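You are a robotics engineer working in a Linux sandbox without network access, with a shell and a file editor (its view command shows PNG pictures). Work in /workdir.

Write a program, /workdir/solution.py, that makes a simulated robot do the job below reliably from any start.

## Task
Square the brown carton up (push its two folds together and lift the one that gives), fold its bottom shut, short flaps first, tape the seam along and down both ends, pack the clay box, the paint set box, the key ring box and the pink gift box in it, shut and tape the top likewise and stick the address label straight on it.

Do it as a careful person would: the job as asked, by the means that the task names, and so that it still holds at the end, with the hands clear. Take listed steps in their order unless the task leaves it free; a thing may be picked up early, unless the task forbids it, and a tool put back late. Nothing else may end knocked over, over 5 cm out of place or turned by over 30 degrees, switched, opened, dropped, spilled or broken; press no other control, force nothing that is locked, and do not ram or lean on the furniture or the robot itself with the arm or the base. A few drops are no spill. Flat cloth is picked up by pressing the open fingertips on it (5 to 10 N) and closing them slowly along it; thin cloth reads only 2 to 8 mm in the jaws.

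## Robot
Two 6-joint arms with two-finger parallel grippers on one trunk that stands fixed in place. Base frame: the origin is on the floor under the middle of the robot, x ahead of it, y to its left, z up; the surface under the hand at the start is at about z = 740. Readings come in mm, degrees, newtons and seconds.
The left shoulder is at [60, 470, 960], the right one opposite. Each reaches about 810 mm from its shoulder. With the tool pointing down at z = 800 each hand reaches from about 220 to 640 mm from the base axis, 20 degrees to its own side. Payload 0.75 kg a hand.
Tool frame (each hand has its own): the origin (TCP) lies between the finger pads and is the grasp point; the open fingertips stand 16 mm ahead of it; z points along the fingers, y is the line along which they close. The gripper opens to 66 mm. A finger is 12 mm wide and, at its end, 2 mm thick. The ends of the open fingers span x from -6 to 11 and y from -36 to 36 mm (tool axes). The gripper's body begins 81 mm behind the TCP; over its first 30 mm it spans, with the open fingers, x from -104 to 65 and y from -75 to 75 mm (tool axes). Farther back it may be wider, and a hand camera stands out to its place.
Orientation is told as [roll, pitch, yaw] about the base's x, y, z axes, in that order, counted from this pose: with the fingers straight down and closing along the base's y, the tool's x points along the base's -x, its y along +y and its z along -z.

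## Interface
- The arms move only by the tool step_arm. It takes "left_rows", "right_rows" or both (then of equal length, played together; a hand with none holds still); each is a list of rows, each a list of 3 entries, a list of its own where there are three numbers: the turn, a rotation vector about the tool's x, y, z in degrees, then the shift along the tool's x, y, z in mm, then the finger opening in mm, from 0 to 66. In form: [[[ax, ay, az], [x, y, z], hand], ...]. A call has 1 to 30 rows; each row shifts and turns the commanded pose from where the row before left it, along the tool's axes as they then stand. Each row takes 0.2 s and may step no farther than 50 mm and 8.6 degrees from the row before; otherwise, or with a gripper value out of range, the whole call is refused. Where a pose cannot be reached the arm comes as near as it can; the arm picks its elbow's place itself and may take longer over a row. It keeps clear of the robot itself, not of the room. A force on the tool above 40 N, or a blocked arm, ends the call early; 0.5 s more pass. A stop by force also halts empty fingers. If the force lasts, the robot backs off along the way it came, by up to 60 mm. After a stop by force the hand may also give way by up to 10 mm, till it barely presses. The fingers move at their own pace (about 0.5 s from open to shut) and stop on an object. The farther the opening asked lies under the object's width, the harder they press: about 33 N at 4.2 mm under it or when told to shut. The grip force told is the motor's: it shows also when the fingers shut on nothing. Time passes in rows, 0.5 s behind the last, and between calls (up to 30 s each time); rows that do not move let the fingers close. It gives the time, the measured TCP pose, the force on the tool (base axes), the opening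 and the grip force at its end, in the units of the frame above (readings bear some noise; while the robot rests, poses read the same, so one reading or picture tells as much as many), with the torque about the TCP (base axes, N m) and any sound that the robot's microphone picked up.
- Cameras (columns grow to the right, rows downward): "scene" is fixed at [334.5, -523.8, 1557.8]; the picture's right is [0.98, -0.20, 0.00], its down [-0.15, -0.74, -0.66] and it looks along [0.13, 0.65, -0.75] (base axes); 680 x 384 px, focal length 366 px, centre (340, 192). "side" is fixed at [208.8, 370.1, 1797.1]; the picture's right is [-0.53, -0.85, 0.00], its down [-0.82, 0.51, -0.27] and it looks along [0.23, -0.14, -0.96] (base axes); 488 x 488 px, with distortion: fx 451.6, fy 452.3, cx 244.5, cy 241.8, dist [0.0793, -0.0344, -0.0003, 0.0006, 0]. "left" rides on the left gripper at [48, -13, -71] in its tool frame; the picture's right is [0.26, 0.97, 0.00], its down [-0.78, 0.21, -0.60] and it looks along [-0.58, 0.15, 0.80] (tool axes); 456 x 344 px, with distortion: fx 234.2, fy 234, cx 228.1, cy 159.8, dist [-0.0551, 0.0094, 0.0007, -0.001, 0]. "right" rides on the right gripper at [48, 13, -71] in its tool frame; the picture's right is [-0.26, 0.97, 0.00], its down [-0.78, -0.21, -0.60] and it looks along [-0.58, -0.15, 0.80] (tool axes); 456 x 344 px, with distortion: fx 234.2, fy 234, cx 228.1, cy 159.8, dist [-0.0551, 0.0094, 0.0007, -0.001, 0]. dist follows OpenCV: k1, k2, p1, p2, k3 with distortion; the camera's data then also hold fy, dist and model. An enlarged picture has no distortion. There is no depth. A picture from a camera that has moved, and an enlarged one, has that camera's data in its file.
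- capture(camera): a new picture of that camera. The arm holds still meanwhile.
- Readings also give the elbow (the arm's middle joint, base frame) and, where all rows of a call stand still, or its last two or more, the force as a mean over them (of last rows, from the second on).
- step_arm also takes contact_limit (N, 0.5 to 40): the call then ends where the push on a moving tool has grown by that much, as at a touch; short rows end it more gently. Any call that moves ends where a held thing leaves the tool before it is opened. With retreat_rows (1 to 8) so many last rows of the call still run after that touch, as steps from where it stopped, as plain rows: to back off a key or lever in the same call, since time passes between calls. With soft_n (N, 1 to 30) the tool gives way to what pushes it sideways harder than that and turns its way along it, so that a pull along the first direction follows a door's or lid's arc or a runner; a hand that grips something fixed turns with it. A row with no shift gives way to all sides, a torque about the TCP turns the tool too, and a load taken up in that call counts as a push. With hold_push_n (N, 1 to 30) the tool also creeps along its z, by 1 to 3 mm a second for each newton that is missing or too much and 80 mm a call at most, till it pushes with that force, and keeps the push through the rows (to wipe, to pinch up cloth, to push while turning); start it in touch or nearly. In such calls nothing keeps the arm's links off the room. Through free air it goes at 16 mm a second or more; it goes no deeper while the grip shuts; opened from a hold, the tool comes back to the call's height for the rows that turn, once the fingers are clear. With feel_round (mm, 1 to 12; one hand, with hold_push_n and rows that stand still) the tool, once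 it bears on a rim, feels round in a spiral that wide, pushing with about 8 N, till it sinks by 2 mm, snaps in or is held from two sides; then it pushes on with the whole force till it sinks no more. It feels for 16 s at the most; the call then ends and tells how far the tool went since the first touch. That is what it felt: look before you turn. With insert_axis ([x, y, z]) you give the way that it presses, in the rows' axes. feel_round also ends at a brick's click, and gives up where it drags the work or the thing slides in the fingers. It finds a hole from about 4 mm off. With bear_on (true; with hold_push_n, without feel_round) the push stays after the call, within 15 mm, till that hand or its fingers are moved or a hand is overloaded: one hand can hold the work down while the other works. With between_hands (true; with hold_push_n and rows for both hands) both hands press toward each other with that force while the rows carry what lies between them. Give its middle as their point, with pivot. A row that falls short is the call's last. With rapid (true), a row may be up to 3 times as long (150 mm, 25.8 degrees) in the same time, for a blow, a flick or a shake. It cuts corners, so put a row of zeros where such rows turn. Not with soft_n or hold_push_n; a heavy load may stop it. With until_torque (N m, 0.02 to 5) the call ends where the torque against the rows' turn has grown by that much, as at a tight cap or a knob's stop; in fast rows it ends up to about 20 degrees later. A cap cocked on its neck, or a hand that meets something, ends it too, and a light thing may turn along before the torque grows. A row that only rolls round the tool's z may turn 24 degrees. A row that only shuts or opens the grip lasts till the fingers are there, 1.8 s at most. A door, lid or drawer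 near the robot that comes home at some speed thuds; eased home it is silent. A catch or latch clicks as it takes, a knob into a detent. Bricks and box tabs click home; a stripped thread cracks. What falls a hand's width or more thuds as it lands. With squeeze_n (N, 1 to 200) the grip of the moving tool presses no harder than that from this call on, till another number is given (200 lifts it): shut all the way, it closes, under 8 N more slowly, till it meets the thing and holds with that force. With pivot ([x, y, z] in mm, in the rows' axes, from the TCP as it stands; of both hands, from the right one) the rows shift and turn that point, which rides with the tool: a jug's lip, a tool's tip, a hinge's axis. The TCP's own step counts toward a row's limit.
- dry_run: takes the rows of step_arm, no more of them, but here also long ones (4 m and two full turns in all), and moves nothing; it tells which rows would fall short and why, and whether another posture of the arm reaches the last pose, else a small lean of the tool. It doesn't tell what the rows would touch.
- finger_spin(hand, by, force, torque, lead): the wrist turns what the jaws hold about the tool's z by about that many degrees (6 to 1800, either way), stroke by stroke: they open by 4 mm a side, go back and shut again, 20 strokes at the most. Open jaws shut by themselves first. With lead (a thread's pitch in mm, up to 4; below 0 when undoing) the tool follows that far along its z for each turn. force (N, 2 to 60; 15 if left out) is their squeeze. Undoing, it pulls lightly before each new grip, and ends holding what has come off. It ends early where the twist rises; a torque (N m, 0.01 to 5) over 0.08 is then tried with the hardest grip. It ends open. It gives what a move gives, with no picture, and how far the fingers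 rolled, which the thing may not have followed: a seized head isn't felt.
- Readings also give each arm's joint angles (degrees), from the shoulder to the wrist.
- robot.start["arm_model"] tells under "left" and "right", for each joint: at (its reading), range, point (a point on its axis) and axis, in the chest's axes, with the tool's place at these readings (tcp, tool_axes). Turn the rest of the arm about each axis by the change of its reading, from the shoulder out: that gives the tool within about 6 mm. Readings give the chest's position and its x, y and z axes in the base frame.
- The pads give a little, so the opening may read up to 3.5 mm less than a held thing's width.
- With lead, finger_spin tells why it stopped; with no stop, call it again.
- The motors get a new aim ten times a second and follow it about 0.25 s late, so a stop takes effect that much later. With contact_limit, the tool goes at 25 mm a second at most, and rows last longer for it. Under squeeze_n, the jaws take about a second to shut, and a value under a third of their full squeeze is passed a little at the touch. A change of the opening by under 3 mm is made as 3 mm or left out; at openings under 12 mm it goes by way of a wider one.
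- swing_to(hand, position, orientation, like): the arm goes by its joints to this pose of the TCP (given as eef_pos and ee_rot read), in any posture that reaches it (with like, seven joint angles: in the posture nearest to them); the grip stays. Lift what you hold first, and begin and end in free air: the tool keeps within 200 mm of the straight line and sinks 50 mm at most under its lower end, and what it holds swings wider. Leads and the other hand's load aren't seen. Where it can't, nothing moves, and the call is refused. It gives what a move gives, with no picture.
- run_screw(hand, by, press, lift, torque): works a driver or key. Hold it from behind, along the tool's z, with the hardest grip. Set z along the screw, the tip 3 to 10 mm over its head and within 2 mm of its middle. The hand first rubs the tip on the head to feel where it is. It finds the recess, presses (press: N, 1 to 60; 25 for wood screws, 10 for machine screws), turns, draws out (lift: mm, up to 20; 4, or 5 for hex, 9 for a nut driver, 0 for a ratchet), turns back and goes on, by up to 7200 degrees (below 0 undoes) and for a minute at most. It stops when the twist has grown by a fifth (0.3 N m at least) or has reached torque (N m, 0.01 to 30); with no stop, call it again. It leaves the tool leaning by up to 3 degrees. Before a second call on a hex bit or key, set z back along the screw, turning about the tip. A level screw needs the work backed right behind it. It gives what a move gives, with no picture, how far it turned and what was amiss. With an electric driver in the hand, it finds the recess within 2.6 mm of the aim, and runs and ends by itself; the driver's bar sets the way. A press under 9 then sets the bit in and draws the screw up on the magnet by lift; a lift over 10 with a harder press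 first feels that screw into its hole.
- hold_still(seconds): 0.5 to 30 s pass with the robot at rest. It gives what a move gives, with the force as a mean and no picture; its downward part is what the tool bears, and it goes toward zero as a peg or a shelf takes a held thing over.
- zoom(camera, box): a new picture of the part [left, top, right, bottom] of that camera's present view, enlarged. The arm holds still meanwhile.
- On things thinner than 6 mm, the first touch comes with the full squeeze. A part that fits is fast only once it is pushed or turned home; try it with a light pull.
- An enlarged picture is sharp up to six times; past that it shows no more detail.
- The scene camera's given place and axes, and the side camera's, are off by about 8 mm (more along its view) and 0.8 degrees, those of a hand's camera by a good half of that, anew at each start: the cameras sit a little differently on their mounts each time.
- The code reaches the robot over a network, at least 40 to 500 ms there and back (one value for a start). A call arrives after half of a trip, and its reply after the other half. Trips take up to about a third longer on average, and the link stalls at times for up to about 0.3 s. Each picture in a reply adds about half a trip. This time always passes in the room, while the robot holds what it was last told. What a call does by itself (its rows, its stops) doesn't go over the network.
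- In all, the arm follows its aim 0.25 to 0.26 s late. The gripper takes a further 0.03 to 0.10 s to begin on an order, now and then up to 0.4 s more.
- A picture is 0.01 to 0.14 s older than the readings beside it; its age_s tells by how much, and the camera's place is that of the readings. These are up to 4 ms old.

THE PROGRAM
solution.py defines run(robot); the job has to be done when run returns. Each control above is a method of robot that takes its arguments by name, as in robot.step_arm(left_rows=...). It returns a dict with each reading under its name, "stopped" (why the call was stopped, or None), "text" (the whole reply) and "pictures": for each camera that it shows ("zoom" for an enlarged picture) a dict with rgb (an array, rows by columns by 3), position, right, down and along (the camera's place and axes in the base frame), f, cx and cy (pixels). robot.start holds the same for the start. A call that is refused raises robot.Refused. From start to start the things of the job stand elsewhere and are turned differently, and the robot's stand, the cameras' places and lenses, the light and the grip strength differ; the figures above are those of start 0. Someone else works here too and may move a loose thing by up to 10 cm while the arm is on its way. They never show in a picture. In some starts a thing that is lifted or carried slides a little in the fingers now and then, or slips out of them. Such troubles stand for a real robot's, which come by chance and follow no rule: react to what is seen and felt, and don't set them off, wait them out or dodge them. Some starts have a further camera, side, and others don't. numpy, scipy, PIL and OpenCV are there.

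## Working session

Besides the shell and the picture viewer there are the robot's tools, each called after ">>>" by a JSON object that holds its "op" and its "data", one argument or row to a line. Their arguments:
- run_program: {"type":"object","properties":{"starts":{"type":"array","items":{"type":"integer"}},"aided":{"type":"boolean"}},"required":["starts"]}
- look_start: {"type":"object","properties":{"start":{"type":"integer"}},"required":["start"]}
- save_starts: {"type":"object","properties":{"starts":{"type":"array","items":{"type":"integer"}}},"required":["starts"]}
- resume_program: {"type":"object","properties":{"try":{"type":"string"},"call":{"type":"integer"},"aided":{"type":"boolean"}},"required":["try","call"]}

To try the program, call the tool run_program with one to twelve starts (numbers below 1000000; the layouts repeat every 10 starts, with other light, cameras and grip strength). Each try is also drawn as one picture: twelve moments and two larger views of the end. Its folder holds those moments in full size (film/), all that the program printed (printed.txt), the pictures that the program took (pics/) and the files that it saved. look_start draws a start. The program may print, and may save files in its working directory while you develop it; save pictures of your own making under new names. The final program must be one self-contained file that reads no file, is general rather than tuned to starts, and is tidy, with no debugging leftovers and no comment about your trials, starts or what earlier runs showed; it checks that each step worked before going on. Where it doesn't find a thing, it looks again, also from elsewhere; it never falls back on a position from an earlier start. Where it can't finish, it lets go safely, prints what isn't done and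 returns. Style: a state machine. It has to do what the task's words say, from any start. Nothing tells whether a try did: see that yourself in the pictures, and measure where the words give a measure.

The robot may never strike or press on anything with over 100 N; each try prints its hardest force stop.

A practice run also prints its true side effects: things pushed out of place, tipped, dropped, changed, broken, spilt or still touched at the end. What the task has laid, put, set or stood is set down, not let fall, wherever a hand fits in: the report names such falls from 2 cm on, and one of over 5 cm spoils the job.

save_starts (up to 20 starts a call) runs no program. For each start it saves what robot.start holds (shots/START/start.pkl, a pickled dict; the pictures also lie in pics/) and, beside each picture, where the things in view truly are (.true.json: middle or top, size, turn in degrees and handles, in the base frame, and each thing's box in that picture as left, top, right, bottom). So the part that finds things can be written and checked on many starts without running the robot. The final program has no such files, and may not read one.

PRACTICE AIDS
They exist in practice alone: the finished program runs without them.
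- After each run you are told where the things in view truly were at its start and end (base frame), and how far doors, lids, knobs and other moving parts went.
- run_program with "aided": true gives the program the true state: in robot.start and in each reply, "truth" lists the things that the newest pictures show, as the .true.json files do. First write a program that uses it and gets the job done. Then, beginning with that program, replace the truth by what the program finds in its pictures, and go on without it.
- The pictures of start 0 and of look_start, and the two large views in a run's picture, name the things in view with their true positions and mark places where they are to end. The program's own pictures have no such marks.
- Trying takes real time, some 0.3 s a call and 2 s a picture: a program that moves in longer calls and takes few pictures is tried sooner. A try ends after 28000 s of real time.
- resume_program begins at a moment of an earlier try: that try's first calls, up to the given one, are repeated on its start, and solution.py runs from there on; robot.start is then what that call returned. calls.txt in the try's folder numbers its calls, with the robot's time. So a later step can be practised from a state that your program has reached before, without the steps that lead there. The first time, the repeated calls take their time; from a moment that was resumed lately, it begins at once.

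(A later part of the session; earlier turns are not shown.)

View /workdir/pics/m.png

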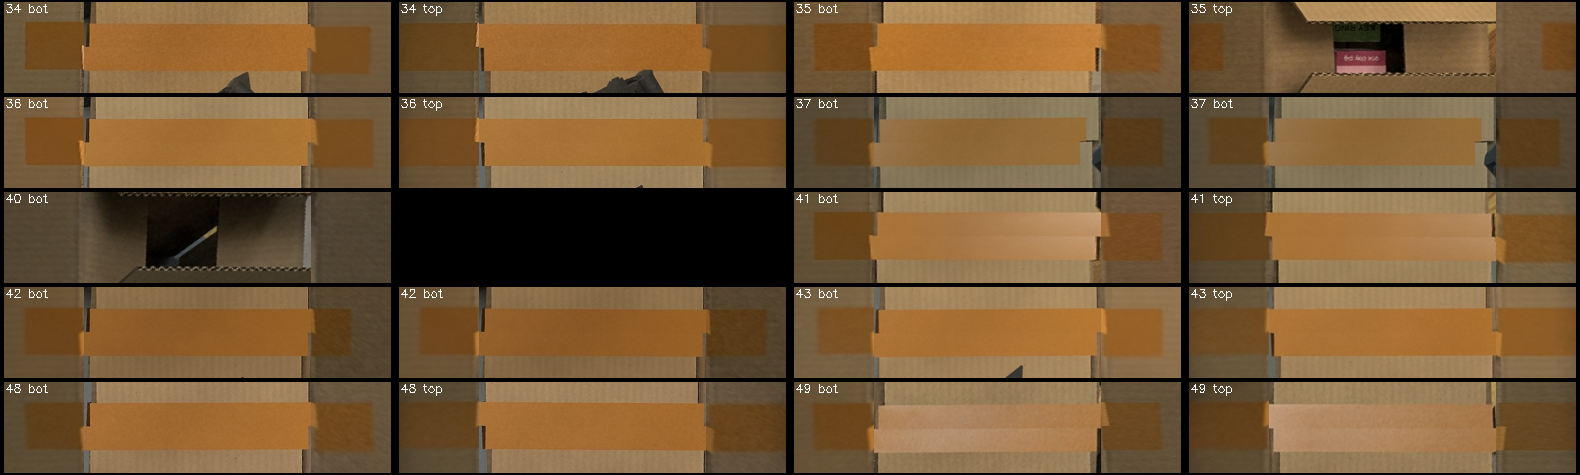

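```bash
cd /workdir/runs; show(){ awk -v a=$2 -v b=$3 '$1>=a && $1<=b' 105_start$1/log.txt | grep -E "STATE|roller|grasp|!!|FAILED|truth|NOTE" | cut -c1-175; }; echo == 35; show 35 441 470 | grep -v "push [02].0"; echo == 40; show 40 134 195| grep -v "push [02].0"; echo == 42; show 42 226 250| grep -v "push [02].0"; echo == 37; show 37 194 210 | grep -v "push [2].0"
```

```text
== 35
441 STATE tape_first_end t 853.5 tries 0
444    grasp [ 81.3  -8.1 -11.5   0. ] true [ 82.3  -4.  -10.3  -0.2   4.4] o 21.6 grip 30.8
447       roller s -149 w 17 z 7 aim [-124.  -57.  -54.] push 5.6 F 10.6 give 2.2 dq [-2.2 -3.1  4.8] o 21.6  
448       roller s -144 w 20 z 10 aim [-131.5  -57.   -54. ] push 5.6 F 8.1 give 0.0 dq [-1.1 -2.9  5.6] o 22.0  
449       roller s -146 w 21 z 4 aim [-132.  -57.  -54.] push 5.6 F 7.6 give 2.2 dq [-0.9 -3.   4. ] o 22.0  
452       roller s -151 w 8 z 5 aim [-132.   -50.2  -55.6] push 5.6 F 8.9 give 3.5 dq [-1.4 -3.   3.9] o 22.0  
453       roller s -149 w 9 z 8 aim [-132.   -50.2  -55.6] push 5.6 F 8.8 give 2.2 dq [-1.4 -2.8  4.7] o 21.6  
454       roller s -144 w 10 z 12 aim [-132.   -50.2  -55.6] push 5.6 F 7.7 give 0.0 dq [-0.9 -3.1  5.1] o 21.6  
457       roller s -149 w 15 z 6 aim [-132.   -43.4  -57.2] push 5.6 F 8.6 give 3.5 dq [-1.3 -2.6  3.1] o 22.0  
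458       roller s -148 w 15 z 12 aim [-132.   -43.4  -57.2] push 5.6 F 8.7 give 2.2 dq [-1.3 -2.6  4.5] o 21.6  
459       roller s -141 w 17 z 12 aim [-132.   -43.4  -57.2] push 5.6 F 7.0 give 0.0 dq [-0.6 -2.8  4.1] o 21.6  
462       roller s -145 w 7 z 15 aim [-132.   -36.6  -58.8] push 5.6 F 7.9 give 0.0 dq [-1.  -2.8  3.6] o 21.6  
463       roller s -144 w 7 z 15 aim [-132.   -36.6  -58.8] push 5.6 F 7.7 give 0.0 dq [-0.9 -2.9  3.6] o 21.6  
464       roller s -144 w 7 z 15 aim [-132.   -36.6  -58.8] push 5.6 F 7.7 give 0.0 dq [-0.9 -2.9  3.6] o 21.6  
467       roller s -147 w 13 z 13 aim [-132.   -29.8  -60.4] push 5.6 F 8.2 give 2.2 dq [-1.1 -2.4  2.9] o 21.6  
468       roller s -144 w 13 z 20 aim [-132.   -29.8  -60.4] push 5.6 F 7.9 give 0.0 dq [-1.  -2.3  4.3] o 21.6  
469       roller s -144 w 13 z 19 aim [-132.   -29.8  -60.4] push 5.6 F 7.9 give 0.0 dq [-1.  -2.3  4.3] o 21.6  
== 40
134 STATE shut t 300.8 tries 0
140    truth C[363.0, -91.0, 866.0] y-40.0 t90 fbf=-1 Bbf=0 lbf=112 lw=87 rbf=112 Bw=92 rw=87 ftf=0
159    truth C[335.0, -131.0, 866.0] y-37.0 t90 fbf=90 rbf=110 Bbf=7 Bw=92 lbf=110 rw=87 lw=87 Btf=-1
162 STATE fetch_gun t 354.1 tries 0
173 STATE tape_first_end t 388.1 tries 0
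176    grasp [82.7 -4.3 -8.7  0. ] true [ 81.7  -1.1 -14.9   0.4   4.9] o 21.6 grip 32.5
179       roller s -123 w 3 z -46 aim [-124.   -46.6  -54. ] push 5.6 F 5.7 give 0.0 dq [-0.  -0.   0.4] o 21.6  
182       roller s -122 w -6 z -41 aim [-124.1  -39.3  -55.6] push 5.6 F 5.7 give 0.0 dq [-0.   0.2  0.1] o 21.6  
185       roller s -123 w 3 z -32 aim [-124.2  -32.9  -57.2] push 5.6 F 5.7 give 0.0 dq [-0.   0.1  0.4] o 21.6  
188       roller s -122 w -5 z -28 aim [-124.3  -25.2  -58.8] push 5.6 F 5.5 give 0.0 dq [0.  0.4 0.1] o 21.6  
191       roller s -123 w 3 z -20 aim [-124.2  -19.2  -60.4] push 5.6 F 5.6 give 0.0 dq [-0.  -0.1 -0.1] o 21.6  
194       roller s -123 w -3 z -13 aim [-124.2  -11.7  -62. ] push 5.6 F 5.3 give 0.0 dq [0.1 0.4 0.1] o 21.6  
== 42
226 STATE tape_last_end t 483.1 tries 0
228   NOTE heard: rip
229       roller s 120 w 4 z -12 aim [124.  -12.1  72. ] push 5.6 F 5.0 give -0.0 dq [-0.2 -0.  -0.2] o 21.7  
230       roller s 120 w 3 z -13 aim [123.1 -12.6  72. ] push 5.6 F 5.2 give -0.0 dq [-0.2  0.  -0.4] o 21.7  
232   NOTE heard: rip
233       roller s 119 w -4 z -20 aim [122.5 -18.8  70. ] push 5.6 F 5.0 give -0.0 dq [-0.2  0.2 -0.5] o 21.8  
234       roller s 119 w -4 z -20 aim [121.7 -17.7  70. ] push 5.6 F 5.2 give -0.5 dq [-0.2  0.2  0.1] o 21.8  
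237       roller s 118 w 4 z -23 aim [121.1 -25.4  68. ] push 5.6 F 5.2 give -0.5 dq [-0.2  0.1 -0.5] o 22.0  
240       roller s 119 w -4 z -33 aim [120.5 -31.8  66. ] push 5.6 F 5.6 give -1.6 dq [ 0.   0.3 -0.1] o 22.1  
243       roller s 119 w 3 z -38 aim [120.5 -40.2  64. ] push 5.6 F 5.8 give -2.2 dq [ 0.1 -0.2 -0.7] o 22.1  
246       roller s 119 w -5 z -48 aim [120.9 -45.6  62. ] push 5.6 F 5.7 give -2.2 dq [0.  0.3 0.1] o 22.3  
248 FAILED tape_last_end Trouble('no tape came off on an end wall') 
248 STATE recover t 512.9 tries 0
== 37
195       roller s -110 w 0 z 33 aim [-110.   34.    0.] push 0.0 F 0.0 give 0.0 dq [0.  0.2 0.1] o 21.8  
195 STATE tape_seam t 439.5 tries 0
197    grasp [ 81.6  -6.5 -10.9   0. ] true [ 80.2  -7.4 -16.8   0.5   4.9] o 21.8 grip 21.1
198   NOTE heard: rip
198       roller s -100 w 1 z 14 aim [-97.   9.   0.] push 8.0 F 0.4 give 0.0 dq [-0.2 -0.2  1.3] o 21.8  RIP
199   NOTE heard: rip, rip
199       roller s -22 w 0 z 14 aim [-14.  14.   0.] push 12.0 F 0.1 give 0.0 dq [-0.1  0.  -3.6] o 21.8  RIP
201   NOTE heard: rip, rip, rip, rip
202   NOTE heard: rip, rip
202       roller s 101 w -0 z 11 aim [110.  14.  27.] push 12.0 F 1.2 give 0.0 dq [-0.5  0.1 -0.6] o 22.3  RIP
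203       roller s 103 w -1 z 13 aim [105.   14.   38.8] push 4.6 F 0.5 give 0.0 dq [-0.2  0.  -0.4] o 21.8  
207       roller s 140 w -2 z 33 aim [140.  30.  60.] push 0.0 F 0.2 give 0.0 dq [ 0.1 -0.7  0.1] o 21.8  
207 STATE tape_last_end t 479.4 tries 0
208       roller s 141 w -1 z -11 aim [143. -13.  72.] push 0.0 F 0.2 give 0.0 dq [-0.1 -0.7  0.2] o 21.8  
210       roller s 113 w 7 z -13 aim [124. -12.  72.] push 5.6 F 2.9 give -0.0 dq [-1.1  0.5 -0.6] o 23.8  
```

```bash
cd /workdir/runs; awk '$1>=120 && $1<=162' 105_start40/log.txt | cut -c1-200; awk '/STATE shut/{f=1} /STATE fetch_gun/{if(f){exit}} f' 105_start41/log.txt | cut -c1-200; ls 105_start40/pics | head -100 | tail -30
```

```text
120   L1465 l e[ 1.4  0.9 -0.4] o2.7 F[ 0 -2  7] q[99 59] r e[-2.1 -0.3  2. ] o2.7 F[1 1 4] q[63 74]
121   L1468 l e[ 1.8  1.2 -0.4] o2.7 F[  7 -10  -2] q[94 65] r e[ 1.1 -0.9  1.8] o2.7 F[ -7 -11  -2] q[68 68]
122   L1470 l e[ 2.9 -0.1  0.1] o35.6 F[ 6 -9  2] q[95 64] r e[-1.8  1.4  0.6] o35.6 F[10 11  2] q[73 61]
122 STATE true_up t 273.2 tries 0
128    fit 4 [387.5  35.1 109.7  87.2   1.3   1.3   2.2  -1.7] doubt [0.2 0.2 0.1 0.2] share 0.73 462
128    truth C[310.0, 13.0, 866.0] y-71.0 t90 lbf=0 fbf=-1 rbf=0 Bbf=0 lw=87 rw=87 Bw=92
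128 STATE crease t 278.7 tries 0
131   L1486 l e[ 1.4 -2.3  3.8] o65.6 F[ 1 -3  6] q[92 63] r e[0.1 2.1 8.3] o65.9 F[2 1 7] q[65 66]
132   L1487 l e[3.6 2.9 0.5] o7.0 F[ 6 -8  0] q[94 62] r e[ 7.2 -5.4  4.6] o6.2 F[10  8  1] q[66 65]
133   L1489 l e[-1.6  1.1  0.4] o7.0 F[-9 16  0] q[63 83] r e[ 4.2 -6.3  4.7] o6.2 F[-11 -11   0] q[54 70]
134   L1492 l e[ 2.4 -0.3  1.1] o65.9 F[  7 -13   4] q[71 74] r e[-2.6  2.4  1. ] o65.9 F[12 12  2] q[69 54]
134 STATE shut t 300.8 tries 0
140    fit 4 [419.3 -34.7 141.   87.1 100.    1.  100.   -1. ] doubt [0.3 0.3 0.2 0.2] share 0.72 417
140    truth C[363.0, -91.0, 866.0] y-40.0 t90 fbf=-1 Bbf=0 lbf=112 lw=87 rbf=112 Bw=92 rw=87 ftf=0
143   L1503 l e[1.4 1.8 0.4] o0.0 F[-15  11  -3] q[52 70] r e[-2.4  0.4  1.2] o0.0 F[-7 -4 -2] q[105  52]
144   L1504 l e[ 1.   0.5 -4.9] o0.0 F[ 17 -12   1] q[54 67] r e[-2.6  0.4  0.8] o0.0 F[-6 -4 -1] q[102  51]
145   L1505 l e[  3.4   6.1 -13.3] o0.0 F[0 0 4] q[59 63] r e[-2.6 -0.6 -3.3] o0.0 F[1 0 7] q[104  32]
146   L1508 l e[-0.1 -1.3 -4.7] o0.0 F[ 1 -2 -6] q[54 67]
147   L1509 l e[-0.1 -0.7 -4. ] o0.0 F[-12   8  -4] q[47 73]
151    fit 3 [388.4 -72.5 142.4  85.1 100.   39.5 100.   90.7] doubt [0.6 0.5 0.2 0.9] share 0.40 96
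155    fit 6 [388.1 -71.8 142.4  86.1 100.   39.5 100.9  90. ] doubt [0.3 0.2 0.2 0.3] share 0.41 237
159    fit 9 [387.6 -71.9 142.8  86.2 100.    7.7 103.   90.1] doubt [0.3 0.2 0.1 0.3] share 0.50 449
159    truth C[335.0, -131.0, 866.0] y-37.0 t90 fbf=90 rbf=110 Bbf=7 Bw=92 lbf=110 rw=87 lw=87 Btf=-1
161   L1513 l e[-3.8 -2.5  4.3] o65.6 F[-3 -3 30] q[78 44]
162   L1515 r e[-0.1  0.2  2.2] o0.0 F[ 8  6 -4] q[114  34]
162 STATE fetch_gun t 354.1 tries 0
143 STATE shut t 324.6 tries 0
149    fit 4 [424.2 -32.5 138.8  88.5  99.7   0.1 100.   -0.9] doubt [0.2 0.2 0.1 0.2] share 0.71 509
149    truth C[369.0, -92.0, 866.0] y-41.0 t90 fbf=-1 Bbf=-1 lbf=102 rbf=102 lw=88 Bw=91 rw=88 ftf=0
152   L1503 l e[ 0.7 -0.1  1.8] o0.0 F[-17  12  -4] q[44 75] r e[-2.2  0.2 -0.7] o0.0 F[-7 -5 -1] q[106  50]
153   L1504 l e[ 0.7 -0.7 -0.7] o0.0 F[ 21 -15   3] q[48 71] r e[-2.4  1.4 -1.8] o0.0 F[-6 -6  1] q[102  49]
154   L1505 l e[3.3 1.7 0.8] o0.0 F[ 7 -3 11] q[53 67] r e[-1.7  2.5  2. ] o0.0 F[ 2 -1 13] q[104  29]
155   L1508 l e[-1.2 -1.2 -4.2] o0.0 F[ 1 -1 -6] q[49 71]
156   L1509 l e[-0.5 -1.1  0.6] o0.0 F[-18  12  -6] q[40 78]
160    fit 3 [425.2 -31.2 139.9  87.5 100.   48.  100.   90. ] doubt [0.3 0.2 0.2 0.3] share 0.77 290
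160    truth C[370.0, -91.0, 866.0] y-41.0 t90 fbf=90 rbf=102 Bbf=46 lbf=102 rw=87 Bw=92 lw=87 ftf=0
162   L1513 l e[8.2 6.9 0.5] o66.0 F[-2  7 23] q[85 38]
163   L1515 r e[-1.   2.5  1.1] o0.0 F[ 7  6 -2] q[115  32]
087_zoom.json
087_zoom.png
096_left.json
096_left.png
098_right.json
098_right.png
100_zoom.json
100_zoom.png
101_zoom.json
101_zoom.png
124_left.json
124_left.png
126_right.json
126_right.png
127_zoom.json
127_zoom.png
128_zoom.json
128_zoom.png
141_left.json
141_left.png
144_right.json
144_right.png
145_zoom.json
145_zoom.png
146_zoom.json
146_zoom.png
154_left.json
154_left.png
157_right.json
157_right.png
```

```bash
cd /workdir/dev; wc -l src/*.py
```

```text
  176 src/a_geo.py
  214 src/b_arm.py
  110 src/c_plan.py
  394 src/d_see.py
  165 src/e_rig.py
  154 src/f_hands.py
  699 src/g_job.py
    4 src/z_run.py
 1916 total
```

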